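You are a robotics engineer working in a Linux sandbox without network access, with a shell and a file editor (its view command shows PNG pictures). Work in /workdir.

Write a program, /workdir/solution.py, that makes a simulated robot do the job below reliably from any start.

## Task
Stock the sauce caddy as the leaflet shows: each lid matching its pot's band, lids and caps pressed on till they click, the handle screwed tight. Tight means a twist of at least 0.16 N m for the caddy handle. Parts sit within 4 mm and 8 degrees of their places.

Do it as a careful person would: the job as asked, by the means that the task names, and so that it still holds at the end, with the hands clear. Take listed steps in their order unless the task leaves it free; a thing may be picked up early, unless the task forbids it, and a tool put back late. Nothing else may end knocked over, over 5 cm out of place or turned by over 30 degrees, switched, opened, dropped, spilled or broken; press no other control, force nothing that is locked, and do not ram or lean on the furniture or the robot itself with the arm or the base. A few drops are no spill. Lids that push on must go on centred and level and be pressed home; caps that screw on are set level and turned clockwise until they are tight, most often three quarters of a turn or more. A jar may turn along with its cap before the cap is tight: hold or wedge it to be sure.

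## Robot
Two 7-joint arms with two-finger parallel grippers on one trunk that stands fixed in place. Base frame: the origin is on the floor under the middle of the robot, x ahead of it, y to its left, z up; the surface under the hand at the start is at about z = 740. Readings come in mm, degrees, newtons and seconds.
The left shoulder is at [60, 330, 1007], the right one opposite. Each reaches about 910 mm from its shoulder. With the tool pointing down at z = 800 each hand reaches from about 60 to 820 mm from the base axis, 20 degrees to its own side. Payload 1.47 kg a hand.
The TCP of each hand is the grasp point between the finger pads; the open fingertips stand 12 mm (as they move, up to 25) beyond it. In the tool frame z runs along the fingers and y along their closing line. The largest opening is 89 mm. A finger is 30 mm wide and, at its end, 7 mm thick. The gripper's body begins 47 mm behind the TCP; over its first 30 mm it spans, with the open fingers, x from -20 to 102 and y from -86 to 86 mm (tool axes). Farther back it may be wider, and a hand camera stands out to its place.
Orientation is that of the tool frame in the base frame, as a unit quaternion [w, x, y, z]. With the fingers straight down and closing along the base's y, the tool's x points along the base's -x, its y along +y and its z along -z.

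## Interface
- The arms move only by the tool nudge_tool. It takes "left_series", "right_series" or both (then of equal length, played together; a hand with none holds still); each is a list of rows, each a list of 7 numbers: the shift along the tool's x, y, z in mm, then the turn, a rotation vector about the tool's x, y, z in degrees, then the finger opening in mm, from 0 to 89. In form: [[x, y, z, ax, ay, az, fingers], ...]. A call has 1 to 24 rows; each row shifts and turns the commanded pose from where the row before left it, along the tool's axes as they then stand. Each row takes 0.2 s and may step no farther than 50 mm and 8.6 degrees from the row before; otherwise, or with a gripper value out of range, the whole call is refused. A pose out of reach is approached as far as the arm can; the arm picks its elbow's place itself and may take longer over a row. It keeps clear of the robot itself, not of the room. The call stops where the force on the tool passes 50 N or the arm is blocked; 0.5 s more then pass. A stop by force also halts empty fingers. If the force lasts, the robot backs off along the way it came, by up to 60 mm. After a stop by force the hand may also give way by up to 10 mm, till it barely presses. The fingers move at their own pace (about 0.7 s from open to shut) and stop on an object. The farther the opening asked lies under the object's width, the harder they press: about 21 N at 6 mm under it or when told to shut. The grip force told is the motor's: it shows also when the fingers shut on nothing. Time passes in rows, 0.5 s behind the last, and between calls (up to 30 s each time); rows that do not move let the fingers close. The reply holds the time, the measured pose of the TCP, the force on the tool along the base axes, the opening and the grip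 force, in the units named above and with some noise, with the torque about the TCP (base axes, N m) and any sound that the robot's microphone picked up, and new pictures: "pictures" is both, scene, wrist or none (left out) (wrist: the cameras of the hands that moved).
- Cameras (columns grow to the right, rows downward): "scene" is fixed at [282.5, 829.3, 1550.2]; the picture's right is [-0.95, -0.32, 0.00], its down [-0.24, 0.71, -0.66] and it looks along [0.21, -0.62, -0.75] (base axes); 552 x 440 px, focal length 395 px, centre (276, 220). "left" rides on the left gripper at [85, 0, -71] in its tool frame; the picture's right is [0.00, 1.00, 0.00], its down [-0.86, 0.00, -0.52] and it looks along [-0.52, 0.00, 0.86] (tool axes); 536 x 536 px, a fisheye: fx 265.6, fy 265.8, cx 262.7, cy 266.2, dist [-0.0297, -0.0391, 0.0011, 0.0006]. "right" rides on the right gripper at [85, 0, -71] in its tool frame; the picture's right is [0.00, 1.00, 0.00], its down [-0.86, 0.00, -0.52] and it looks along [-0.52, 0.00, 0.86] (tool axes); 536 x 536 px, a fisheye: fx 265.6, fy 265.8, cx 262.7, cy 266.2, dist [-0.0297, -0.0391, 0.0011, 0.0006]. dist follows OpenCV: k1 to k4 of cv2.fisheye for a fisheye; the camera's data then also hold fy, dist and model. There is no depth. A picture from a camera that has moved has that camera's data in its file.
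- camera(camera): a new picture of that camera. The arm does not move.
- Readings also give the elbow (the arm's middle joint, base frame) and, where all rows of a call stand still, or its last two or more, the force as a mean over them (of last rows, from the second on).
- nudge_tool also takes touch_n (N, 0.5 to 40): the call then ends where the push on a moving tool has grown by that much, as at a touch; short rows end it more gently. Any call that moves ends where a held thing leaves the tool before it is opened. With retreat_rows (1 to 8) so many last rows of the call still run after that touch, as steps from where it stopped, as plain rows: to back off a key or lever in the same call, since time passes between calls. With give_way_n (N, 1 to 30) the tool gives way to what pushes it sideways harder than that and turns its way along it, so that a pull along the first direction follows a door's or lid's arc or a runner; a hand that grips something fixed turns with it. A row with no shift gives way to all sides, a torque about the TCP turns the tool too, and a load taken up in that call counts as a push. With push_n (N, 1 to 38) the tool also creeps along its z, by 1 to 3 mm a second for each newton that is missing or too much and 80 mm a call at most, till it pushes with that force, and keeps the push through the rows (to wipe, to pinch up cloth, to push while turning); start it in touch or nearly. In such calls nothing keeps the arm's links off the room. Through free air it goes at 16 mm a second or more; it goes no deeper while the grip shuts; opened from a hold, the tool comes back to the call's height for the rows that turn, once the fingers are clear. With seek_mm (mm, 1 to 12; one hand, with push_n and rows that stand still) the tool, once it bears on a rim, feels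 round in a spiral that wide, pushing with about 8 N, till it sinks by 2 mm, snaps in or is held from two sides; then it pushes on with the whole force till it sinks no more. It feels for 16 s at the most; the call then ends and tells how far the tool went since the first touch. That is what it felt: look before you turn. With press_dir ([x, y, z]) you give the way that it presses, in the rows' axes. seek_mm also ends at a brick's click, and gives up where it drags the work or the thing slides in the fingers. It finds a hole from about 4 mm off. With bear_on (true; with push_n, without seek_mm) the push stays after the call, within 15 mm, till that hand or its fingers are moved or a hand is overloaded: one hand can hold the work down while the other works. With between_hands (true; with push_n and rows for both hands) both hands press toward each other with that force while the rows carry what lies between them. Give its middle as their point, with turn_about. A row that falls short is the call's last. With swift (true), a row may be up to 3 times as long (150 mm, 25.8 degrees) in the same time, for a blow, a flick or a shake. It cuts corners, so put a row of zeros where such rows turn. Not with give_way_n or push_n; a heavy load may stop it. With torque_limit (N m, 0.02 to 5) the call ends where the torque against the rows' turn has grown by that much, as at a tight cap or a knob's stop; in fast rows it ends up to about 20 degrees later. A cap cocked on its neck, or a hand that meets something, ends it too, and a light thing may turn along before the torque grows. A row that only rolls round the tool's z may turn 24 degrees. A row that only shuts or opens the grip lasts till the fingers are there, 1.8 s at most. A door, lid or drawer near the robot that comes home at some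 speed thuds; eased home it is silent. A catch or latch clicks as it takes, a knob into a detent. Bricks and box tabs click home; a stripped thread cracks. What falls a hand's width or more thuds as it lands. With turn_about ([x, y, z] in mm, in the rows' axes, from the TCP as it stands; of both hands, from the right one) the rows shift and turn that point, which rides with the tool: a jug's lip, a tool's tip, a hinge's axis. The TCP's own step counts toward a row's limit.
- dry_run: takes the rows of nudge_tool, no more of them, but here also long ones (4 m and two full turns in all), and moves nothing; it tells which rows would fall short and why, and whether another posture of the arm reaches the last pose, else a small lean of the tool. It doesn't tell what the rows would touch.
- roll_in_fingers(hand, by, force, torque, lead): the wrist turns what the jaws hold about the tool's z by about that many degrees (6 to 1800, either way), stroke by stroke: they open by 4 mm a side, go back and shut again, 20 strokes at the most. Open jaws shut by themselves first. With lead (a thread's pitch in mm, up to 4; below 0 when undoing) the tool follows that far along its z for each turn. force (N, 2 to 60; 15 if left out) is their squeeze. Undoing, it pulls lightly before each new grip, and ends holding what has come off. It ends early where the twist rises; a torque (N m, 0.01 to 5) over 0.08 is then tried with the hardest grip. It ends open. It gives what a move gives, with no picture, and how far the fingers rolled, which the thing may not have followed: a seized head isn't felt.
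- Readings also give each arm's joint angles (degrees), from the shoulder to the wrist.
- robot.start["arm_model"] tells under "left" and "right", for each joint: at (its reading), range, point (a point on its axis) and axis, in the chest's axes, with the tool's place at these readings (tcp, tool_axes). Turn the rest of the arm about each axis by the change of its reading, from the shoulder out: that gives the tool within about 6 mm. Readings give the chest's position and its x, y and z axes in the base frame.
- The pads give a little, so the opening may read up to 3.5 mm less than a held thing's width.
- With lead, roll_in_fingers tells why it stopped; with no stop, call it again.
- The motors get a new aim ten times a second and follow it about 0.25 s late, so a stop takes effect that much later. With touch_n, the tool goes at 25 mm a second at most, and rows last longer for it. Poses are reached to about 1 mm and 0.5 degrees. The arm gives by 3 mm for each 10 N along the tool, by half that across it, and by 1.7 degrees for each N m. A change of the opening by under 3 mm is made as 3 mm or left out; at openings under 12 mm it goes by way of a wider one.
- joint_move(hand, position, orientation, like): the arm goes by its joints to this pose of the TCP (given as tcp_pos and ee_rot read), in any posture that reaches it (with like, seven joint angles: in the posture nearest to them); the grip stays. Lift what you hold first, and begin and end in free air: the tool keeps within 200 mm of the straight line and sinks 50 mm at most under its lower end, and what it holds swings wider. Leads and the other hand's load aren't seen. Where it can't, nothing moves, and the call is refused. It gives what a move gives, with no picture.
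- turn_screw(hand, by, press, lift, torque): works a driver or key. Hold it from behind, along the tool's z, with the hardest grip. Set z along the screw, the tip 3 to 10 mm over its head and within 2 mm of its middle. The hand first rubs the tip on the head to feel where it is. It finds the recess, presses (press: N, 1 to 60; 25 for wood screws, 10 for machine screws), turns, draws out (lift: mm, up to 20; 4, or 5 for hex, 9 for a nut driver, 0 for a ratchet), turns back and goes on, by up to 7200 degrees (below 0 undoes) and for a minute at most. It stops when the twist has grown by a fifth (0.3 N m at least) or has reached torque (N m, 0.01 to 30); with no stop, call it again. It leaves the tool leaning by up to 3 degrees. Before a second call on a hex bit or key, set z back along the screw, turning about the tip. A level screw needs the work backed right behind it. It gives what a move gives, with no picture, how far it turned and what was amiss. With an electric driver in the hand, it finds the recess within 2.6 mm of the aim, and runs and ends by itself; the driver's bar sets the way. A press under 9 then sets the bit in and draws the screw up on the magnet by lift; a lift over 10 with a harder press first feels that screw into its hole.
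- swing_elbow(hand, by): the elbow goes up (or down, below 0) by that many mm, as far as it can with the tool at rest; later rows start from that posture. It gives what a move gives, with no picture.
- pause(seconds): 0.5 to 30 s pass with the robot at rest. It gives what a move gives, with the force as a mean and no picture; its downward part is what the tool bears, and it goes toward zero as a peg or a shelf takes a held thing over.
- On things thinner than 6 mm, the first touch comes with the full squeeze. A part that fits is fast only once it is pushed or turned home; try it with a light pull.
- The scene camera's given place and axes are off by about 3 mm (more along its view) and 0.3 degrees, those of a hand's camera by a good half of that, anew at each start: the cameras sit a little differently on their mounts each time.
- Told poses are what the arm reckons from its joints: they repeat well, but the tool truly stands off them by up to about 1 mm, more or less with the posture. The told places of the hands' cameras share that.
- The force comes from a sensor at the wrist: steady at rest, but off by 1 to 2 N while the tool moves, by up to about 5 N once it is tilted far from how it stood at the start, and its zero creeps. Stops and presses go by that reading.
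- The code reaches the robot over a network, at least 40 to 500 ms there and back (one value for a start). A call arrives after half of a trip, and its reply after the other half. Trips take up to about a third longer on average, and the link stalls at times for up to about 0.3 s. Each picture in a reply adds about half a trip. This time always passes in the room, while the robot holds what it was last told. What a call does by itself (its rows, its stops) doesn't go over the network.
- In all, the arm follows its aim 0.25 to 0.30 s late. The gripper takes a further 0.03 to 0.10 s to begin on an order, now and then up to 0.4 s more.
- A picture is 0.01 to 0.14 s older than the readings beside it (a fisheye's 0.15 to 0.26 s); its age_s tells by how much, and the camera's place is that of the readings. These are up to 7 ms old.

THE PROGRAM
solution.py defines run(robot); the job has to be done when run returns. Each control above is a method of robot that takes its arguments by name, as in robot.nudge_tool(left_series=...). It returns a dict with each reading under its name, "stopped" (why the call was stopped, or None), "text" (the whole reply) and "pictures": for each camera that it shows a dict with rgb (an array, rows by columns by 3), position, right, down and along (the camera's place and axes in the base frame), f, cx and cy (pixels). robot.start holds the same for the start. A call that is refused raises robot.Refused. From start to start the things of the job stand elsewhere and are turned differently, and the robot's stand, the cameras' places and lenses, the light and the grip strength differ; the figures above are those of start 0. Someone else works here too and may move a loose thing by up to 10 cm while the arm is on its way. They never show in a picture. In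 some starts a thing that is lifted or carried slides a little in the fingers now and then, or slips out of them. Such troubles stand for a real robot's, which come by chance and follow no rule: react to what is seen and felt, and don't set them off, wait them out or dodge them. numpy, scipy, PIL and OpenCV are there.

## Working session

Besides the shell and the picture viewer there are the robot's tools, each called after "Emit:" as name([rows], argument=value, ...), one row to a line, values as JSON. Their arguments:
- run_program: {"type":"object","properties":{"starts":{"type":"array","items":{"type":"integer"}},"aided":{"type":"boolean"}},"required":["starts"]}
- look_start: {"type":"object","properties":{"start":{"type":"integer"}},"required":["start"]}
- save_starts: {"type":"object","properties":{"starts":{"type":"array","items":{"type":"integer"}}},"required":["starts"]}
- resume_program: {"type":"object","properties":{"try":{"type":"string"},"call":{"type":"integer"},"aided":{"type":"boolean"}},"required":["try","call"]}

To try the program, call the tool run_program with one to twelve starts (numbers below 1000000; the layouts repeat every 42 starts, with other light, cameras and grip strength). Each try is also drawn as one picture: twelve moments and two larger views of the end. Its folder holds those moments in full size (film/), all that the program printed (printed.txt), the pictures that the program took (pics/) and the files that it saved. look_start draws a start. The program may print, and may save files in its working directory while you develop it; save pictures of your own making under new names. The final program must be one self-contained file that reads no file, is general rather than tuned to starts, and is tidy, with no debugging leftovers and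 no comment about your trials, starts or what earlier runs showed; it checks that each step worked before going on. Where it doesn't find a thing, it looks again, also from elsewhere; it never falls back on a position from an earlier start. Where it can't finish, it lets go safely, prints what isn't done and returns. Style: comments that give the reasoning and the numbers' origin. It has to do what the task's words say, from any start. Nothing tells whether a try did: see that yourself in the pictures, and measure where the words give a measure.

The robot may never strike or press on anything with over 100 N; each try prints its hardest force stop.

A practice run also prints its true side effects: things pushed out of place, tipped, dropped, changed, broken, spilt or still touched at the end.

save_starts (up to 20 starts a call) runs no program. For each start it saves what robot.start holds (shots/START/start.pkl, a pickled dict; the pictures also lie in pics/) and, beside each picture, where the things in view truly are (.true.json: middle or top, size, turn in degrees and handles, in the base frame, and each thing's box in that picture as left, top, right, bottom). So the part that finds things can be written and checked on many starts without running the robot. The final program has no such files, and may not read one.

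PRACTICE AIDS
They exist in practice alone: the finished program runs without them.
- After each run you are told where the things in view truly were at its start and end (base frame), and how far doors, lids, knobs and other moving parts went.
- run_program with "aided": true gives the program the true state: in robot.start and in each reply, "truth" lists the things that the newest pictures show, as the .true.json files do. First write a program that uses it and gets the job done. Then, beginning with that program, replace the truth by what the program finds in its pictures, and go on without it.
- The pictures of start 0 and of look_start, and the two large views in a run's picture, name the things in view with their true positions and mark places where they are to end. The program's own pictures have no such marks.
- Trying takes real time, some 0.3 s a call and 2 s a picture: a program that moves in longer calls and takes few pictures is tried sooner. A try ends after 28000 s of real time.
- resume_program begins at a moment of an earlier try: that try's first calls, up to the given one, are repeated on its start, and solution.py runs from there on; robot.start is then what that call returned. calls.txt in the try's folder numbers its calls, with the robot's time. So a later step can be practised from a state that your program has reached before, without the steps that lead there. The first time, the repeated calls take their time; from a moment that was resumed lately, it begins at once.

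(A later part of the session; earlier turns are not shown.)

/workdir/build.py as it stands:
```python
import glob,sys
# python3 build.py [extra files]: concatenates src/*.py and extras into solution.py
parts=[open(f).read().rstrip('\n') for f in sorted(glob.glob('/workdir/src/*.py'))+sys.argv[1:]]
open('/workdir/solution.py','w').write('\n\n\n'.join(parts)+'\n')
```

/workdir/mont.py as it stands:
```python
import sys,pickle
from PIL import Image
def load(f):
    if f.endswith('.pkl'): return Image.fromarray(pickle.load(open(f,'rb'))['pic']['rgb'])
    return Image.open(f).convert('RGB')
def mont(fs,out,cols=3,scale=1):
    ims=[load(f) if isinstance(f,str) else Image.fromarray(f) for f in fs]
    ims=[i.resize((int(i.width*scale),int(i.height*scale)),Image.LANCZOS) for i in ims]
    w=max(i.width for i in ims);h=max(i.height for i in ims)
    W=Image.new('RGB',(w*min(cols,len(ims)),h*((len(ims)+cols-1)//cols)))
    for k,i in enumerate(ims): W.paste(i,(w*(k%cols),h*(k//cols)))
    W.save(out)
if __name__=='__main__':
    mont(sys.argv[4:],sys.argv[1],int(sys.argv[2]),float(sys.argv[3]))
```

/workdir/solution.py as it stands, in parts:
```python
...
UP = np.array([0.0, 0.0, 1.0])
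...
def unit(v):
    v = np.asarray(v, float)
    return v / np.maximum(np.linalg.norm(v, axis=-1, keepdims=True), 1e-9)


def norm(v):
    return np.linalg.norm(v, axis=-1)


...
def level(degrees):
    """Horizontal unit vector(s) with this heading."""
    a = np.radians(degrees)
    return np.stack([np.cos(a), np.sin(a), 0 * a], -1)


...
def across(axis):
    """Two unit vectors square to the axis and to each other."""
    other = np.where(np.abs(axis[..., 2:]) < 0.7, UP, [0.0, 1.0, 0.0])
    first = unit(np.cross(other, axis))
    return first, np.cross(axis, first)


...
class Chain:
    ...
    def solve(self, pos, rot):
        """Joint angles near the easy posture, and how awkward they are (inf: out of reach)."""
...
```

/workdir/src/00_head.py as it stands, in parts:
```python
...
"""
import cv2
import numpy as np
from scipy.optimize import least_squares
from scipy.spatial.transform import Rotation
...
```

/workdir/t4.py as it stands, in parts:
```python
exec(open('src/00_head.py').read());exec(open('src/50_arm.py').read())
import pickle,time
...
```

View /workdir/v/a.png

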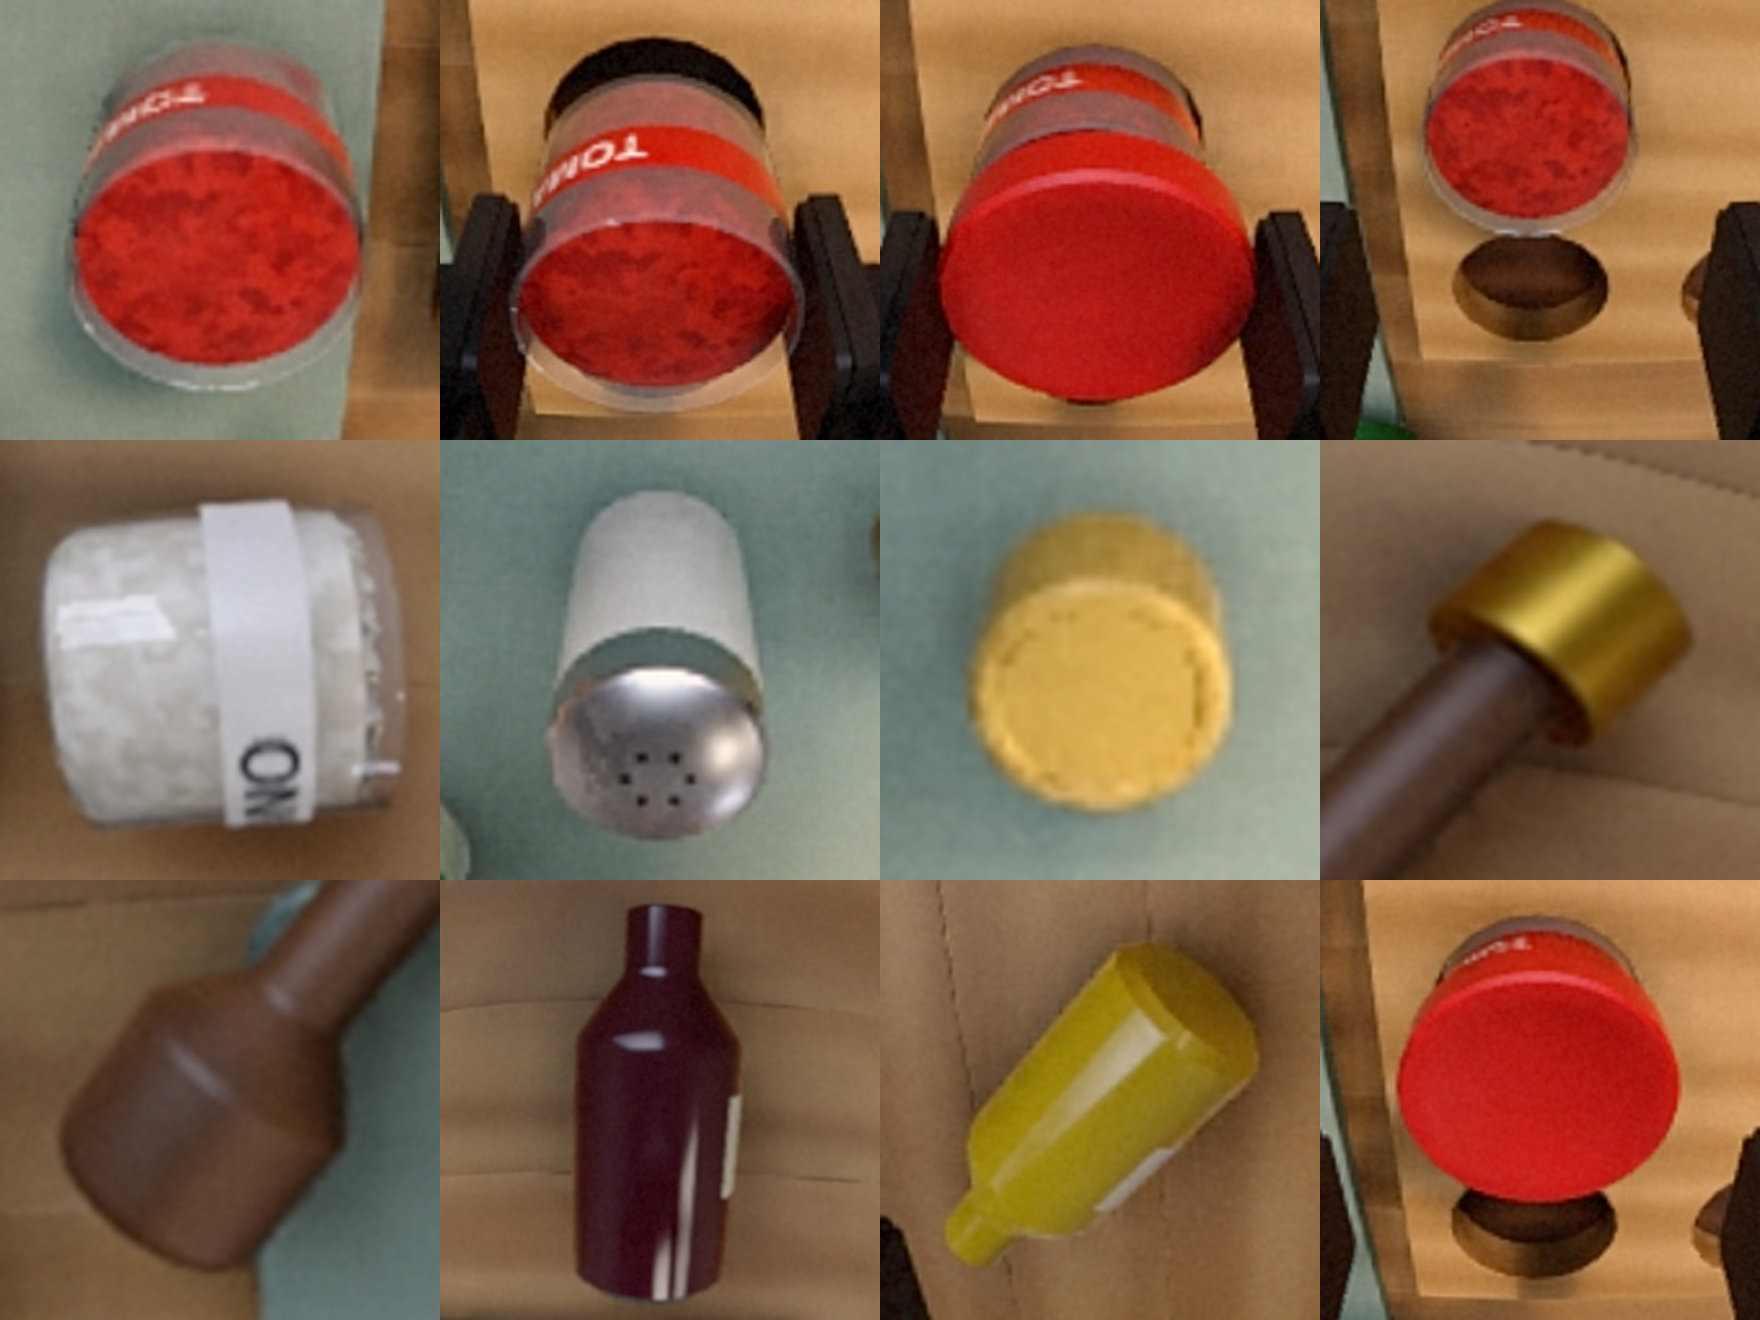

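```bash
cd /workdir && cat > src/10_shapes.py <<'E'
# ---------------------------------------------------------------- the parts

TABLE, MAT, PLATE, HOLE_FLOOR, STUD_TOP = 740.0, 750.0, 762.0, 748.0, 780.0  # heights of the surfaces
CLEAR = -1  # a skin whose colour tells nothing: glass, mirror steel, or the background


class Shape:
    """A body of revolution. Its outline runs from the middle of the underside to the middle of the
    top, as (height, radius, skin of the stretch that follows); a skin indexes the part's colours."""

    def __init__(self, *outline):
        self.nodes = np.array([node[:2] for node in outline], float)
        self.skins = np.array([node[2] for node in outline[:-1]])
        self.height, self.radius = self.nodes.max(0)
        self.size = np.hypot(self.height / 2, self.radius)
        self.runs = np.diff(self.nodes, axis=0)
        normals = unit(self.runs)[:, ::-1] * [-1, 1]
        spots, flanks, rings = [], [], []
        for i, (start, run, skin) in enumerate(zip(self.nodes, self.runs, self.skins)):
            count = int(np.ceil(norm(run) / 6))
            for z, r in start + np.outer((np.arange(count) + 0.5) / count, run):
                around = int(np.clip(r * 0.6, 5, 14))
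                if skin != CLEAR:
                    spots += [(z, r, *normals[i], 2 * np.pi * (k + 0.5) / around,
                               2 * np.pi * r / around * norm(run) / count, skin) for k in range(around)]
                if normals[i, 1] > 0.3:
                    flanks += [(z, r, *normals[i], side, norm(run) / count, skin) for side in (-1, 1)]
            if i:
                around = int(np.clip(start[1] * 1.4, 16, 36))
                convex = self.runs[i - 1, 1] * run[0] - self.runs[i - 1, 0] * run[1] > 0
                rings += [(*start, *normals[i - 1], *normals[i], 2 * np.pi * (k + 0.5) / around,
                           2 * np.pi * start[1] / around, self.skins[i - 1], skin, convex) for k in range(around)]
        self.spots, self.flanks, self.rings = (np.array(table).T for table in (spots, flanks, rings))
        rising = np.flatnonzero(self.runs[:, 0] > 0)
        self.wall = self.nodes[rising[0]:rising[-1] + 2]  # the outline without its hollows

    def radius_at(self, z):
        return np.interp(z, *self.wall.T)

    def distance(self, points, foot, axis):
        """How far points lie outside the body (below 0: inside)."""
        z = (points - foot) @ axis
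        r = np.sqrt(np.maximum(np.sum((points - foot) ** 2, -1) - z * z, 0))
        gap = np.full(z.shape, np.inf)
        for (z0, r0), (z1, r1) in zip(self.wall[:-1], self.wall[1:]):
            if z1 > z0:
                side, end = r - np.interp(z, (z0, z1), (r0, r1)), np.maximum(z0 - z, z - z1)
                inside = np.maximum(side, np.maximum(-z, z - self.height))
                gap = np.minimum(gap, np.where(end > 0, np.hypot(np.maximum(side, 0), end), inside))
        return gap

    def shell(self, foot, axis):
        """Points all over the outside, for one pose or a stack of them."""
        heights = np.arange(0, self.height, 12)
        z, r = np.concatenate([self.wall, np.stack([heights, self.radius_at(heights)], 1)]).repeat(12, 0).T
        a = np.arange(len(z)) * np.pi / 6
        frame = np.stack([*across(axis), axis], -2)
        return foot[..., None, :] + np.stack([r * np.cos(a), r * np.sin(a), z], 1) @ frame

    @staticmethod
    def _facing(feet, axes, eye):
        """Frames whose x points from each axis toward the eye, and the eye's place in them."""
        up = np.sum((eye - feet) * axes, 1, keepdims=True)
        out = eye - feet - up * axes + 1e-4 * across(axes)[0]
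        return np.stack([unit(out), np.cross(axes, unit(out)), axes], 1), up, norm(out)[:, None]

    def surface(self, feet, axes, eye):
        """Spots on the coloured skins, the area that each shows to the eye, and their skins."""
        frames, up, out = self._facing(feet, axes, eye)
        z, r, nz, nr, a, area, skin = self.spots
        shown = area * np.maximum(nr * (out * np.cos(a) - r) + nz * (up - z), 0) / np.hypot(up - z, out)
        return feet[:, None] + np.stack([r * np.cos(a), r * np.sin(a), z], 1) @ frames, shown, skin.astype(int)

    def edges(self, feet, axes, eye, exact=False):
        """Points on the silhouette and on the borders between skins, with the edge's direction, a
        direction across it, the length each stands for (0 if unseen), and the skins behind and ahead."""
        frames, up, out = self._facing(feet, axes, eye)
        z, r, nz, nr, side, length, skin = self.flanks
        graze = (nr * r - nz * (up - z)) / (nr * out)
        flank = (z, r, side * np.arccos(np.clip(graze, -1, 1)), nz, nr, length * (np.abs(graze) < 1), skin, CLEAR)
        z, r, nz0, nr0, nz1, nr1, a, length, skin0, skin1, convex = self.rings
        seen0, seen1 = (nr * (out * np.cos(a) - r) + nz * (up - z) > 0 for nz, nr in ((nz0, nr0), (nz1, nr1)))
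        rim, border = (seen0 != seen1) & (convex > 0), seen0 & seen1 & (skin0 != skin1)
        nz, nr = nz0 + nz1, nr0 + nr1
        ring = (z, r, a, np.where(rim, nz, nr), np.where(rim, nr, -nz), length * (rim | border),
                np.where(seen0, skin0, skin1), np.where(rim, CLEAR, skin1))
        z, r, a, dz, dr, length, behind, ahead = (
            np.concatenate(pair, 1) for pair in zip(np.broadcast_arrays(*flank), np.broadcast_arrays(*ring)))
        cos, sin = np.cos(a), np.sin(a)
        local, over = np.stack([r * cos, r * sin, z], -1), np.stack([dr * cos, dr * sin, dz], -1)
        along = np.stack([-sin, cos, 0 * a], -1)
        count = self.flanks.shape[1]
        along[:, :count] = np.cross(over[:, :count], along[:, :count])
        if exact:
            length = length * ~self._hidden(local, np.stack([out, 0 * out, up], -1))
        return feet[:, None] + local @ frames, along @ frames, over @ frames, length, behind.astype(int), ahead.astype(int)

    def _hidden(self, points, eye):
        """Whether the body hides points on itself: the way to the eye crosses one of its cones."""
        way = unit(eye - points)
        path = points[..., None, :] + way[..., None, :] * np.geomspace(1.5, 160, 24)[:, None]
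        path = np.stack([path[..., 2], norm(path[..., :2]) + 0.3], -1)

        def left_of(a, run, b):
            return run[..., 0] * (b - a)[..., 1] - run[..., 1] * (b - a)[..., 0] > 0

        a, b = path[..., :-1, :], path[..., 1:, :]
        return np.any([(left_of(n, run, a) != left_of(n, run, b)) & (left_of(a, b - a, n) != left_of(a, b - a, n + run))
                       for n, run in zip(self.nodes, self.runs)], axis=(0, -1))


# Outlines measured in close pictures of the parts.
POT = Shape((0, 0, 0), (0, 21, 0), (2, 22.5, 0), (22, 23.8, 1), (35, 24.4, 0), (46, 24.5, CLEAR), (46, 23.5, CLEAR),
            (41, 23, 2), (41, 0))
LID = Shape((10, 0, 0), (10, 25.5, 0), (0, 25.5, 0), (0, 28, 0), (11, 28, 0), (12, 27, 0), (12, 0))
SHAKER = Shape((0, 0, 0), (0, 15, 0), (1, 16, 0), (50, 16, CLEAR), (58, 16, 1), (63, 12, 1), (66, 5, 1), (66, 0))
CRUET = Shape((0, 0, 0), (0, 20, 0), (64, 20, 0), (80, 8, 0), (95, 8, 0), (95, 0))
CAP = Shape((14, 0, 0), (14, 9, 0), (0, 9, 0), (0, 11.5, 0), (15, 11.5, 0), (16, 10.5, 0), (16, 0))
HANDLE = Shape((0, 0, 1), (0, 10.5, 1), (19, 10.5, 1), (19, 6.5, 0), (108, 6.5, 0), (115, 15.5, 0), (139, 15.5, 0), (139, 0))
E
cat > src/20_view.py <<'E'
# ---------------------------------------------------------------- pictures


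def tip_depth(opening):
    """How far the fingertips stand beyond the TCP: they swing on links 55 mm long."""
    return np.sqrt(55.0 ** 2 - (opening / 2 - 9) ** 2) - 29.9


def finger_boxes(opening):
    """The fingers as boxes (low corner, high corner) in the tool frame: pad, rib, joint and link."""
    tip, boxes = tip_depth(opening), []
    for half_width, thickness, begin, end in ((15, 7, 0, 42), (10, 14, 14, 45), (18, 22, 42, 62), (18, 42, 52, 75)):
        for inner in (opening / 2, -opening / 2 - thickness):
            boxes.append(((-half_width, inner, tip - end), (half_width, inner + thickness, tip - begin)))
    return boxes


def box_points(low, high, spacing):
    """Points on the faces of a box."""
    ticks = [np.linspace(a, b, int(np.ceil((b - a) / spacing)) + 1) for a, b in zip(low, high)]
    grid = np.stack(np.meshgrid(*ticks), -1).reshape(-1, 3)
    return grid[np.any(np.isclose(grid, low) | np.isclose(grid, high), 1)]


def sample(image, pixels):
    """An image's values between its pixels; 0 outside it."""
    flat = pixels.reshape(-1, pixels.shape[-2], 2).astype(np.float32)
    return cv2.remap(image, flat, None, cv2.INTER_LINEAR).reshape(pixels.shape[:-1] + image.shape[2:])


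class View:
    """A hand camera's picture with its geometry."""

    PLACE = np.array([85.0, 0.0, -70.5])  # the camera's nominal place and axes in the tool frame
    AXES = np.array([[0.0, 1.0, 0.0], [-0.856, 0.0, -0.517], [-0.517, 0.0, 0.856]])

    def __init__(self, picture, tcp, opening, mount):
        self.picture, self.tcp = picture, np.array(tcp)
        self.tool = np.array([picture[name] for name in ("right", "down", "along")]).T @ self.AXES
        self.remount(mount)
        self.image = cv2.GaussianBlur(picture["rgb"].astype(np.float32), (0, 0), 0.7)
        # What shows the room: the fisheye's circle, less the gripper's body and the fingers.
        free = cv2.circle(np.zeros(self.image.shape[:2], np.uint8), (round(picture["cx"]), round(picture["cy"])), 260, 1, -1)
        free[420:] = 0
        for box in finger_boxes(opening):
            corners = self.project(self.tcp + box_points(*box, 15) @ self.tool.T)
            cv2.fillConvexPoly(free, cv2.convexHull(np.round(corners).astype(np.int32)), 0)
        self.free = cv2.erode(free, np.ones((5, 5), np.uint8)).astype(np.float32)

    def remount(self, mount):
        """Places the camera, given how it sits off its nominal mount (shift and turn, tool frame)."""
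        self.eye = self.tcp + self.tool @ (self.PLACE + mount[:3])
        self.axes = self.AXES @ Rotation.from_rotvec(np.radians(mount[3:])).as_matrix() @ self.tool.T

    def project(self, points):
        lens, k = self.picture, self.picture["dist"]
        x, y, z = np.moveaxis((points - self.eye) @ self.axes.T, -1, 0)
        off = np.sqrt(x * x + y * y) + 1e-9
        a = np.minimum(np.arctan2(off, z), 1.3)  # the lens model folds back beyond the picture's edge
        a2 = a * a
        scale = a * (1 + a2 * (k[0] + a2 * (k[1] + a2 * (k[2] + a2 * k[3])))) / off
        return np.stack([lens["cx"] + lens["f"] * scale * x, lens["cy"] + lens["fy"] * scale * y], -1)

    def trace(self, points, along, over):
        """Edge points in the picture, their unit normals there, and the pixels that 1 mm of edge takes."""
        pixels = self.project(points)
        normals = (self.project(points + along) - pixels)[..., ::-1] * [1, -1]
        flip = np.sign(np.sum(np.cross(along, points - self.eye) * over, -1))
        return pixels, unit(normals) * flip[..., None], norm(normals)

    def seek_edges(self, pixels, normals, reach, free, brighter=False):
        """The sharpest step in colour near each expected edge point, and a weight for it."""
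        steps = np.arange(-reach - 1, reach + 1.01, 0.25)
        line = pixels[:, None] + steps[:, None] * normals[:, None]
        colours = sample(self.image, line)
        rise = colours[:, 8:] - colours[:, :-8]
        # Shadows and grain change the brightness alone, so a change of hue counts for more.
        sharp = rise.mean(2) if brighter else norm(rise - 0.5 * rise.mean(2, keepdims=True))
        sharp = cv2.GaussianBlur(sharp, (7, 1), 1.5) / (colours.mean((1, 2))[:, None] + 25)
        peaks = (sharp[:, 1:-1] >= sharp[:, :-2]) & (sharp[:, 1:-1] > sharp[:, 2:])
        steps = steps[5:-5]
        merit = peaks * sharp[:, 1:-1] * np.exp(-0.5 * (steps / reach) ** 2)
        weight = np.clip((merit.max(1) - 0.03) / 0.12, 0, 1) * (sample(free, line).min(1) > 0.9)
        return pixels + steps[merit.argmax(1), None] * normals, weight
E
cat > t7.py <<'E'
# shape fitting on the close-ups of start 8
import subprocess; subprocess.run(['python3','build.py'])
from solution import *
import pickle
from mont import mont
np.set_printoptions(precision=1,suppress=True,linewidth=200)
def V(f,m=np.zeros(6)):
    D=pickle.load(open(f'runs/009_start8/{f}.pkl','rb')); return View(D['pic'],D['p'],D['w'],m)
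def refine(shape,views,foot,axis,reaches=(6,4,3,2,2),tilt=.01,zs=3):
    f0,a0=foot.copy(),axis.copy(); e=np.array(across(a0)); x=np.zeros(5)
    for reach in reaches:
        J=[];b=[];W=[]
        for v in views:
            P,al,ov,L,_,_=shape.edges(foot[None],axis[None],v.eye,True); m=L[0]>0; P=P[0,m]
            px,n,sc=v.trace(P,al[0,m],ov[0,m]); q,w=v.seek_edges(px,n,reach,v.free)
            mv=[np.broadcast_to(d,P.shape) for d in np.eye(3)]+[np.cross(np.cross(a0,d),P-foot)*np.radians(1) for d in e]
            J.append(np.stack([((v.project(P+d*.1)-px)*n).sum(1)*10 for d in mv],1)); b.append(((q-px)*n).sum(1)); W.append(w*np.minimum(1,L[0,m]*sc/4))
        J,b,W=map(np.concatenate,(J,b,W)); Pr=np.diag(1/np.array([20,20,zs,tilt,tilt])**2); d=np.zeros(5)
        for _ in range(6):
            w=W/(1+((b-J@d)/(reach/3))**2); d=np.linalg.solve(J.T@(J*w[:,None])+Pr,J.T@(w*b)-Pr@x)
        x+=d; foot=f0+x[:3]; axis=unit(a0+np.radians(x[3:])@e)
    return foot,axis
def draw(v,shape,foot,axis,size=440):
    P,al,ov,L,_,_=shape.edges(foot[None],axis[None],v.eye,True); m=L[0]>0; px,n,_=v.trace(P[0,m],al[0,m],ov[0,m])
    c=(px.min(0)+px.max(0))/2; r=(px.max(0)-px.min(0)).max()/2+10; s=size/2/r
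    im=cv2.warpAffine((255*(v.picture['rgb']/255)**.7).astype(np.uint8),np.array([[s,0,size/2-s*c[0]],[0,s,size/2-s*c[1]]]),(size,size),flags=cv2.INTER_CUBIC)
    for p,d in zip((px-c)*s+size/2,n):
        cv2.line(im,tuple(np.round(p).astype(int)),tuple(np.round(p+5*d).astype(int)),(0,255,255),1); cv2.circle(im,tuple(np.round(p).astype(int)),1,(255,0,255),-1)
    return im
if __name__=='__main__':
  o=[]
  for sh,fs,foot,axis,t in((POT,['pot_hover'],[483,397,750],UP,.01),(POT,['onion1'],[354,-284,764],level(-90),20),(LID,['lid_hover'],[366,587,750],UP,.01),(SHAKER,['salt0'],[545,530,750],UP,.01),(SHAKER,['ycap0'],[545,530,750],UP,.01),(CAP,['ycap0','salt0'],[548,473,750],UP,.01),(CRUET,['vin1'],[676,-213,760],level(0),20),(CRUET,['oil1'],[690,640,760],level(52),20),(HANDLE,['handle1','handle0','vin1'],[713,-93,751],level(137),20)):
    vs=[V(f) for f in fs]; f,a=refine(sh,vs,np.array(foot,float),axis,(12,12,8,6,4,3,2,2),t); print(fs,f,a*57.3)
    o+=[draw(v,sh,f,a) for v in vs]
  mont(o,'v/a.png',4)
E
python3 t7.py
```

```text
['pot_hover'] [474.8 397.8 737.5] [-0.  -0.  57.3]
['onion1'] [ 352.9 -281.6  761.6] [  4.2 -56.2 -10.4]
['lid_hover'] [364.7 587.1 750.3] [-0.   0.  57.3]
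['salt0'] [542.3 531.6 751.6] [-0.  -0.  57.3]
['ycap0'] [543.4 530.6 752.9] [-0.  -0.  57.3]
['ycap0', 'salt0'] [548.8 475.8 755. ] [-0.  -0.  57.3]
['vin1'] [ 678.4 -212.7  756.9] [57.3 -2.   0.2]
['oil1'] [688.1 643.6 760.7] [38.2 42.7 -2.1]
['handle1', 'handle0', 'vin1'] [722.3 -96.  752.7] [-43.4  36.8   6.5]
```

View /workdir/v/a.png

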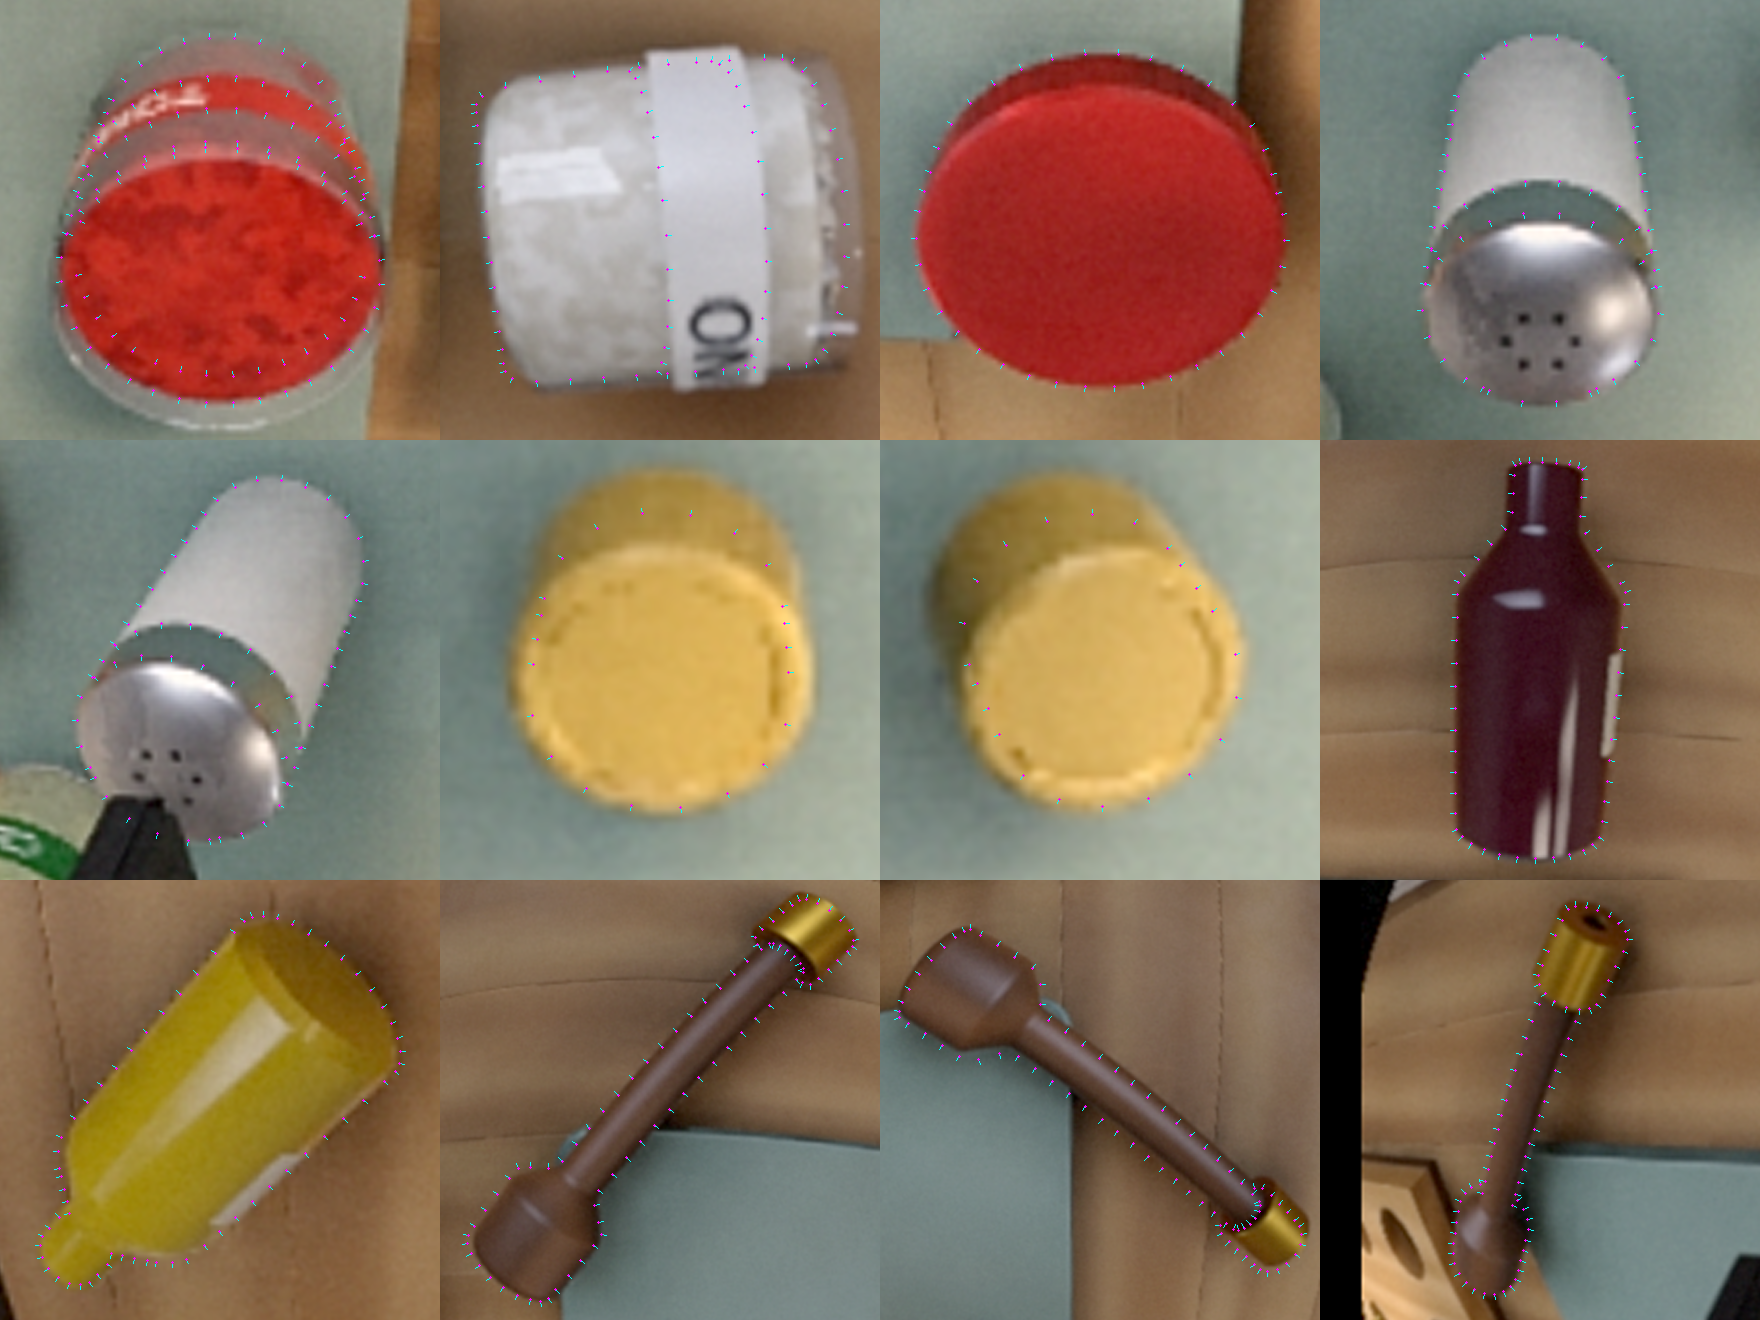

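```bash
cd /workdir && sed -i 's/^CAP = .*/CAP = Shape((17, 0, 0), (17, 9, 0), (0, 9, 0), (0, 13, 0), (19, 13, 0), (20, 12, 0), (20, 0))/' src/10_shapes.py && python3 - <<'E'
s=open('src/20_view.py').read()
s=s.replace('''.astype(np.float32)

    def remount''','''.astype(np.float32)
        self.colours = self._balance()
        self._maps = {}

    def _balance(self):
        """Each pixel's colour as log(R/G), log(B/G) and log brightness. Wood and mats fill most of
        every picture, so they tell the camera's colour cast and how the light falls."""
        logs = np.log(self.image + 10)
        colours = np.dstack([logs[..., 0] - logs[..., 1], logs[..., 2] - logs[..., 1], np.log(self.image.mean(2) + 10)])
        coarse, cast = colours[::4, ::4], np.zeros(2)
        for width in (0.16, 0.1, 0.08):
            off = coarse - np.array([WOOD, TEAL])[:, None, None]
            weight = np.exp(-0.5 * (norm(off[..., :2] - cast) / width) ** 2) * self.free[::4, ::4]
            cast = np.tensordot(weight, off[..., :2], 3) / (weight.sum() + 10)
        lit, weight = (weight * off[..., 2]).sum(0), weight.sum(0)
        mean = (lit.sum() + 4.5) / (weight.sum() + 1)
        light = (cv2.GaussianBlur(lit, (0, 0), 8) + 0.02 * mean) / (cv2.GaussianBlur(weight, (0, 0), 8) + 0.02)
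        colours[..., :2] -= cast
        colours[..., 2] -= cv2.resize(light, colours.shape[1::-1])
        return colours

    def remount''')
s=s.replace('''def tip_depth''','''WOOD, TEAL = (0.31, -0.40, 0.0), (-0.19, -0.03, 0.12)  # the table and the mats, in View._balance's terms


def tip_depth''').replace('pictures\n\n\nWOOD','pictures\n\nWOOD')
open('src/20_view.py','w').write(s)
E
cat > t8.py <<'E'
from t7 import *
np.set_printoptions(precision=2,suppress=True,linewidth=200)
def SV(pic,m=np.array([0,1,0,0,0,0.])):
    tool=np.array([pic[k] for k in('right','down','along')]).T@View.AXES
    return View(pic,pic['position']-tool@View.PLACE,89,m)
if __name__=='__main__':
  S={}
  for s in range(42):
    if s in(5,14,18,21,28,35): continue
    D=pickle.load(open(f'sv/{s}.pkl','rb')); vs=[SV(p) for p in D['pics'][2:]]
    for t in D['truth'][1:]:
        if t['tilt']>2: continue
        n=t['name']; sh=LID if 'lid' in n else POT if 'pot' in n else CRUET if 'cruet' in n else SHAKER if 'shaker' in n else CAP if 'cap' in n else None
        if sh is None: continue
        foot=np.array(t['centre'])-UP*sh.height/2
        for v in sorted(vs,key=lambda v:norm(v.eye-foot))[:3]:
            P,A,k=sh.surface(foot[None],UP[None],v.eye); px=v.project(P); c=sample(v.colours,px)[0]; ok=(A[0]>.35*sh.spots[5])&(sample(v.free,px)[0]>.9)
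            for j in set(k): S.setdefault((n,j),[]).append(c[ok&(k==j)])
  for k,v in sorted(S.items()):
    c=np.concatenate(v); m=np.median(c,0); print(k,len(c),m,1.48*np.median(abs(c-m),0))
  pickle.dump(S,open('v/col.pkl','wb'))
E
time python3 t8.py
```

```text
('carrot pot', np.int64(0)) 750 [ 0.49 -0.34 -0.06] [0.15 0.17 0.23]
('carrot pot', np.int64(1)) 390 [ 0.51 -0.41 -0.07] [0.1 0.1 0.2]
('carrot pot', np.int64(2)) 2375 [ 0.78 -1.07  0.04] [0.12 0.33 0.16]
('celery pot', np.int64(0)) 266 [-0.25 -0.33  0.  ] [0.09 0.19 0.32]
('celery pot', np.int64(1)) 136 [-0.5  -0.46 -0.44] [0.26 0.21 0.39]
('celery pot', np.int64(2)) 2573 [-0.26 -0.74  0.1 ] [0.06 0.14 0.19]
('garlic pot', np.int64(0)) 126 [ 0.09 -0.45  0.02] [0.06 0.13 0.27]
('garlic pot', np.int64(1)) 66 [ 0.15 -0.9  -0.05] [0.06 0.27 0.29]
('garlic pot', np.int64(2)) 2461 [ 0.13 -0.54  0.34] [0.03 0.09 0.14]
('green pot lid', np.int64(0)) 2623 [-0.86 -0.68 -0.27] [0.16 0.12 0.13]
('oil cruet', np.int64(0)) 3577 [ 0.15 -1.34 -0.04] [0.07 0.62 0.39]
('onion pot', np.int64(0)) 720 [-0.   -0.05  0.22] [0.06 0.05 0.34]
('onion pot', np.int64(1)) 370 [-0.02 -0.01  0.16] [0.05 0.05 0.37]
('onion pot', np.int64(2)) 2333 [ 0.03 -0.07  0.49] [0.02 0.03 0.15]
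('orange pot lid', np.int64(0)) 5334 [ 0.67 -0.98  0.17] [0.08 0.35 0.13]
('red pot lid', np.int64(0)) 4371 [ 1.58 -0.03 -0.21] [0.25 0.07 0.11]
('small pepper shaker', np.int64(0)) 725 [-0.23 -0.06 -1.06] [0.06 0.06 0.28]
('small pepper shaker', np.int64(1)) 2504 [-0.01  0.    0.27] [0.06 0.06 0.44]
('small salt shaker', np.int64(0)) 660 [-0.04 -0.05  0.16] [0.07 0.07 0.35]
('small salt shaker', np.int64(1)) 2621 [-0.02  0.04  0.25] [0.05 0.07 0.41]
('tomato pot', np.int64(0)) 202 [ 0.47  0.01 -0.26] [0.28 0.08 0.29]
('tomato pot', np.int64(1)) 96 [ 0.68 -0.04 -0.44] [0.3  0.12 0.47]
('tomato pot', np.int64(2)) 2527 [ 1.35 -0.05 -0.22] [0.29 0.09 0.16]
('vinegar cruet', np.int64(0)) 3440 [ 0.62  0.02 -0.93] [0.37 0.21 0.35]
('walnut pot', np.int64(0)) 629 [ 0.15 -0.17 -0.35] [0.13 0.09 0.27]
('walnut pot', np.int64(1)) 331 [ 0.18 -0.2  -0.5 ] [0.08 0.07 0.26]
('walnut pot', np.int64(2)) 2172 [ 0.39 -0.44 -0.32] [0.07 0.12 0.22]
('white pot lid', np.int64(0)) 5613 [ 0.   -0.    0.77] [0.02 0.03 0.11]
('yellow pot lid', np.int64(0)) 3243 [ 0.17 -1.52  0.37] [0.02 0.34 0.08]
real	0m9.710s
user	0m9.194s
sys	0m0.663s
```

```bash
cd /workdir && python3 - <<'E'
s=open('src/10_shapes.py').read()
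a=s.index('    def edges(self'); b=s.index('    def _hidden')
s=s[:a]+'''    def edges(self, feet, axes, eye, exact=False):
        """Points on the silhouette and on the borders between skins, as the eye sees each pose."""
        frames, up, out = self._facing(feet, axes, eye)
        z, r, nz, nr, side, length, skin = self.flanks
        graze = (nr * r - nz * (up - z)) / (nr * out)
        flank = (np.abs(graze) < 1, z, r, side * np.arccos(np.clip(graze, -1, 1)), nz, nr, length, skin, CLEAR, True)
        z, r, nz0, nr0, nz1, nr1, a, length, skin0, skin1, convex = self.rings
        seen0, seen1 = (nr * (out * np.cos(a) - r) + nz * (up - z) > 0 for nz, nr in ((nz0, nr0), (nz1, nr1)))
        rim, border = (seen0 != seen1) & (convex > 0), seen0 & seen1 & (skin0 != skin1)
        nz, nr = nz0 + nz1, nr0 + nr1
        ring = (rim | border, z, r, a, np.where(rim, nz, nr), np.where(rim, nr, -nz), length,
                np.where(seen0, skin0, skin1), np.where(rim, CLEAR, skin1), False)
        flank, ring = ([column[table[0]] for column in np.broadcast_arrays(*table[1:], np.arange(len(feet))[:, None])]
                       for table in (flank, ring))
        z, r, a, dz, dr, length, behind, ahead, on_flank, pose = (np.concatenate(pair) for pair in zip(flank, ring))
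        cos, sin = np.cos(a), np.sin(a)
        local, over = np.stack([r * cos, r * sin, z], 1), np.stack([dr * cos, dr * sin, dz], 1)
        along = np.where(on_flank, [-dz * cos, -dz * sin, dr], [-sin, cos, 0 * a]).T
        if exact:
            length = length * ~self._hidden(local, np.hstack([out, 0 * out, up])[pose])
        points, along, over = (np.stack([local, along, over], 1) @ frames[pose]).transpose(1, 0, 2)
        return Edges(pose, feet[pose] + points, along, over, length, behind.astype(int), ahead.astype(int))

'''+s[b:]
s=s.replace('''

class Shape:''','''
# For each edge point: its pose's index, its place, the edge's direction, a direction across the edge,
# the mm of edge that it stands for, and the skins behind and ahead of it in that direction.
Edges = namedtuple("Edges", "pose points along over length behind ahead")


class Shape:''')
open('src/10_shapes.py','w').write(s)
s=open('src/00_head.py').read()
s=s.replace('import cv2','from collections import namedtuple\n\nimport cv2')
open('src/00_head.py','w').write(s)
s=open('src/20_view.py').read()
a=s.index('def sample'); b=s.index('class View')
s=s[:a]+'''def sample(image, pixels):
    """An image's values between its pixels; 0 outside it."""
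    count = pixels.size // 2
    flat = np.zeros((count // 512 + 1, 512, 2), np.float32)  # remap takes no very long rows
    flat.reshape(-1, 2)[:count] = pixels.reshape(-1, 2)
    values = cv2.remap(image, flat, None, cv2.INTER_LINEAR).reshape(-1, *image.shape[2:])
    return values[:count].reshape(pixels.shape[:-1] + image.shape[2:])


def tone(rgb):
    """A colour as two opponent values that do not change with the light, and its log brightness."""
    red, green, blue = np.moveaxis(np.asarray(rgb, np.float32), -1, 0)
    mean = (red + green + blue) / 3
    return np.stack([0.707 * (red - green) / mean, 0.408 * (red + green - 2 * blue) / mean, np.log(mean)], -1)


def contrast(rise, brightness):
    """The strength of a step in colour. Shadows and grain change only the brightness, so that counts half."""
    return norm(rise - 0.5 * rise.mean(-1, keepdims=True)) / (brightness + 25)


'''+s[b:]
a=s.index('        self.colours = self._balance()'); b=s.index('    def remount')
s=s[:a]+'''        self.tones = self._balance()
        self.common = self._commonness()

    def _balance(self):
        """Each pixel's tone under even white light. Wood and mats fill most of every picture, so
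        they tell the camera's colour cast and how the light falls."""
        rgb = self.image + 8  # keeps the grain in the darkest places from looking like colour
        off = np.log(rgb[::4, ::4]) - np.log([WOOD, TEAL])[:, None, None]
        lit, cast = off.mean(3), np.zeros(3)
        off -= lit[..., None]
        for width in (0.12, 0.08, 0.06):
            weight = np.exp(-0.5 * (norm(off - cast) / width) ** 2) * self.free[::4, ::4]
            cast = np.tensordot(weight, off, 3) / (weight.sum() + 10)
        lit, weight = (weight * lit).sum(0), weight.sum(0)
        overall = lit.sum() / (weight.sum() + 1)
        light = (cv2.GaussianBlur(lit, (0, 0), 8) + 0.02 * overall) / (cv2.GaussianBlur(weight, (0, 0), 8) + 0.02)
        return tone(rgb / np.exp(cast) / np.exp(cv2.resize(light, rgb.shape[1::-1]))[..., None])

    def _commonness(self):
        """How often each pixel's tone occurs in this picture, as a density."""
        cell = np.array([0.04, 0.04, 0.15])
        index = tuple(np.moveaxis(np.clip((self.tones - [-1, -0.8, 2]) / cell, 0, [71, 63, 31]).astype(int), -1, 0))
        shape = (72, 64, 32)
        counts = np.bincount(np.ravel_multi_index(index, shape).ravel(), self.free.ravel(), np.prod(shape))
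        return (gaussian_filter(counts.reshape(shape), 0.6) / (counts.sum() * cell.prod())).astype(np.float32)[index]

    def likeness(self, rgb):
        """For each pixel, the chance that it shows this colour rather than anything else."""
        mean = tone(rgb)
        depth = norm(mean[:2])
        cos, sin = unit(mean[:2] + 1e-4).astype(np.float32)
        x, y, bright = np.moveaxis(self.tones - mean, -1, 0)
        # The hue holds well, sheen washes a colour out, and the sides of a thing are darker than its top.
        spread = np.float32([0.035 + 0.05 * depth, 0.04 + 0.25 * depth, 0.33])
        far = ((y * cos - x * sin) / spread[0]) ** 2 + ((x * cos + y * sin) / spread[1]) ** 2 + (bright / spread[2]) ** 2
        density = 0.07 / spread.prod() / np.square(np.square(1 + far / 5))  # Student's t, for highlights
        return density / (density + 2 * self.common + 0.3)

'''+s[b:]
s=s.replace('''WOOD, TEAL = (0.31, -0.40, 0.0), (-0.19, -0.03, 0.12)  # the table and the mats, in View._balance's terms''','''WOOD, TEAL = (122, 89, 60), (90, 109, 106)  # the colours of table and mats; all others are given in that light''')
s=s.replace('''    def trace(self, points, along, over):''','''    def trace(self, points, along, over):''')
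a=s.index('        # Shadows and grain change the brightness alone'); b=s.index('        peaks = ')
s=s[:a]+'''        sharp = contrast(rise, colours.mean((1, 2))[:, None]) * (np.sign(rise.mean(2)) if brighter else 1)
        sharp = cv2.GaussianBlur(sharp, (7, 1), 1.5)
'''+s[b:]
open('src/20_view.py','w').write(s)
s=open('src/00_head.py').read()
s=s.replace('from scipy.optimize','from scipy.ndimage import gaussian_filter\nfrom scipy.optimize')
open('src/00_head.py','w').write(s)
E
cat > dv.py <<'E'
# dev helpers
import subprocess,glob,pickle,time,sys,os
os.environ.setdefault('OMP_NUM_THREADS','1'); os.environ.setdefault('OPENBLAS_NUM_THREADS','1')
for _f in sorted(glob.glob('/workdir/src/*.py')): exec(compile(open(_f).read(),_f,'exec'))
from mont import mont
np.set_printoptions(precision=2,suppress=True,linewidth=200)
def SV(pic,m=np.array([0,1,0,0,0,0.])):
    tool=np.array([pic[k] for k in('right','down','along')]).T@View.AXES
    return View(pic,pic['position']-tool@View.PLACE,89,m)
def shape_of(n): return LID if 'lid' in n else POT if 'pot' in n else CAP if 'cap' in n else CRUET if 'cruet' in n else SHAKER if 'shaker' in n else HANDLE
def untone(t):
    m=np.exp(t[2]); d=t[0]/.707; e=t[1]/.408; b=(3-e)/3; return np.round(m*np.array([(3-b+d)/2,(3-b-d)/2,b])).astype(int)
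def draw(v,shape,foot,axis,size=440,text=''):
    e=shape.edges(foot[None],axis[None],v.eye,True); m=e.length>0; px,n,_=v.trace(e.points[m],e.along[m],e.over[m])
    c=(px.min(0)+px.max(0))/2; r=(px.max(0)-px.min(0)).max()/2*1.15+8; s=size/2/r
    im=cv2.warpAffine((255*(v.picture['rgb']/255)**.7).astype(np.uint8),np.array([[s,0,size/2-s*c[0]],[0,s,size/2-s*c[1]]]),(size,size),flags=cv2.INTER_CUBIC)
    for p,d in zip((px-c)*s+size/2,n):
        cv2.circle(im,tuple(np.round(p).astype(int)),1 if size>200 else 0,(0,255,255),-1)
    if text: cv2.putText(im,text,(2,12),0,.42,(255,255,255),1)
    return im
E
cat > t8.py <<'E'
from dv import *
S={}
for s in range(42):
    if s in(5,14,18,21,28,35): continue
    D=pickle.load(open(f'sv/{s}.pkl','rb')); vs=[SV(p) for p in D['pics'][2:]]
    for t in D['truth'][1:]:
        if t['tilt']>2: continue
        n=t['name']; sh=shape_of(n)
        foot=np.array(t['centre'])-UP*sh.height/2
        for v in sorted(vs,key=lambda v:norm(v.eye-foot))[:5]:
            P,A,k=sh.surface(foot[None],UP[None],v.eye); px=v.project(P); c=sample(v.tones,px)[0]; ok=(A[0]>.4*sh.spots[5])&(sample(v.free,px)[0]>.9)
            for j in set(k): S.setdefault((n,int(j)),[]).append(c[ok&(k==j)])
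for k,v in sorted(S.items()):
    c=np.concatenate(v); m=np.median(c,0); u=unit(m[:2]); d=(c-m); d=np.c_[d[:,1]*u[0]-d[:,0]*u[1],d[:,:2]@u,d[:,2]]; print(k,len(c),untone(m),norm(m[:2]).round(2),1.48*np.median(abs(d),0))
E
time python3 t8.py
```

```text
('carrot pot', 0) 1205 [139  85  65] 0.56 [0.04 0.26 0.21]
('carrot pot', 1) 675 [144  80  48] 0.76 [0.04 0.24 0.2 ]
('carrot pot', 2) 3569 [178  81  28] 1.13 [0.05 0.18 0.17]
('celery pot', 0) 976 [ 85 106  72] 0.27 [0.12 0.12 0.37]
('celery pot', 1) 522 [49 74 45] 0.4 [0.12 0.17 0.41]
('celery pot', 2) 4207 [104 134  63] 0.5 [0.06 0.09 0.18]
('garlic pot', 0) 603 [131 120  78] 0.36 [0.03 0.14 0.3 ]
('garlic pot', 1) 320 [135 118  45] 0.68 [0.02 0.18 0.23]
('garlic pot', 2) 4207 [159 141  83] 0.44 [0.01 0.07 0.14]
('green pot lid', 0) 4511 [ 43 106  53] 0.7 [0.05 0.13 0.15]
('oil cruet', 0) 5320 [130 110  26] 0.88 [0.06 0.18 0.39]
('onion pot', 0) 1681 [117 118 115] 0.02 [0.05 0.04 0.32]
('onion pot', 1) 901 [115 118 119] 0.03 [0.02 0.06 0.31]
('onion pot', 2) 3687 [156 152 143] 0.06 [0.01 0.03 0.15]
('orange pot lid', 0) 8457 [192  97  34] 1.05 [0.03 0.17 0.12]
('red pot lid', 0) 7191 [155  29  29] 1.45 [0.02 0.21 0.12]
('small pepper shaker', 0) 1274 [21 27 26] 0.18 [0.05 0.06 0.31]
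('small pepper shaker', 1) 3711 [119 119 121] 0.01 [0.03 0.07 0.44]
('small salt shaker', 0) 1087 [115 119 116] 0.02 [0.09 0.03 0.32]
('small salt shaker', 1) 3892 [108 109 115] 0.05 [0.03 0.07 0.39]
('tomato pot', 0) 529 [104  63  69] 0.4 [0.08 0.29 0.28]
('tomato pot', 1) 269 [98 41 41] 0.78 [0.05 0.42 0.4 ]
('tomato pot', 2) 3930 [145  35  34] 1.27 [0.03 0.27 0.16]
('vinegar cruet', 0) 5576 [47 25 26] 0.54 [0.12 0.3  0.43]
('walnut pot', 0) 1059 [79 66 57] 0.23 [0.02 0.16 0.32]
('walnut pot', 1) 595 [67 54 43] 0.31 [0.02 0.16 0.32]
('walnut pot', 2) 3281 [95 65 42] 0.57 [0.02 0.13 0.23]
('white pot lid', 0) 8418 [195 196 199] 0.01 [0.01 0.03 0.11]
('yellow pot lid', 0) 6177 [201 170  36] 0.91 [0.02 0.12 0.11]
real	0m13.024s
user	0m12.504s
sys	0m0.532s
```

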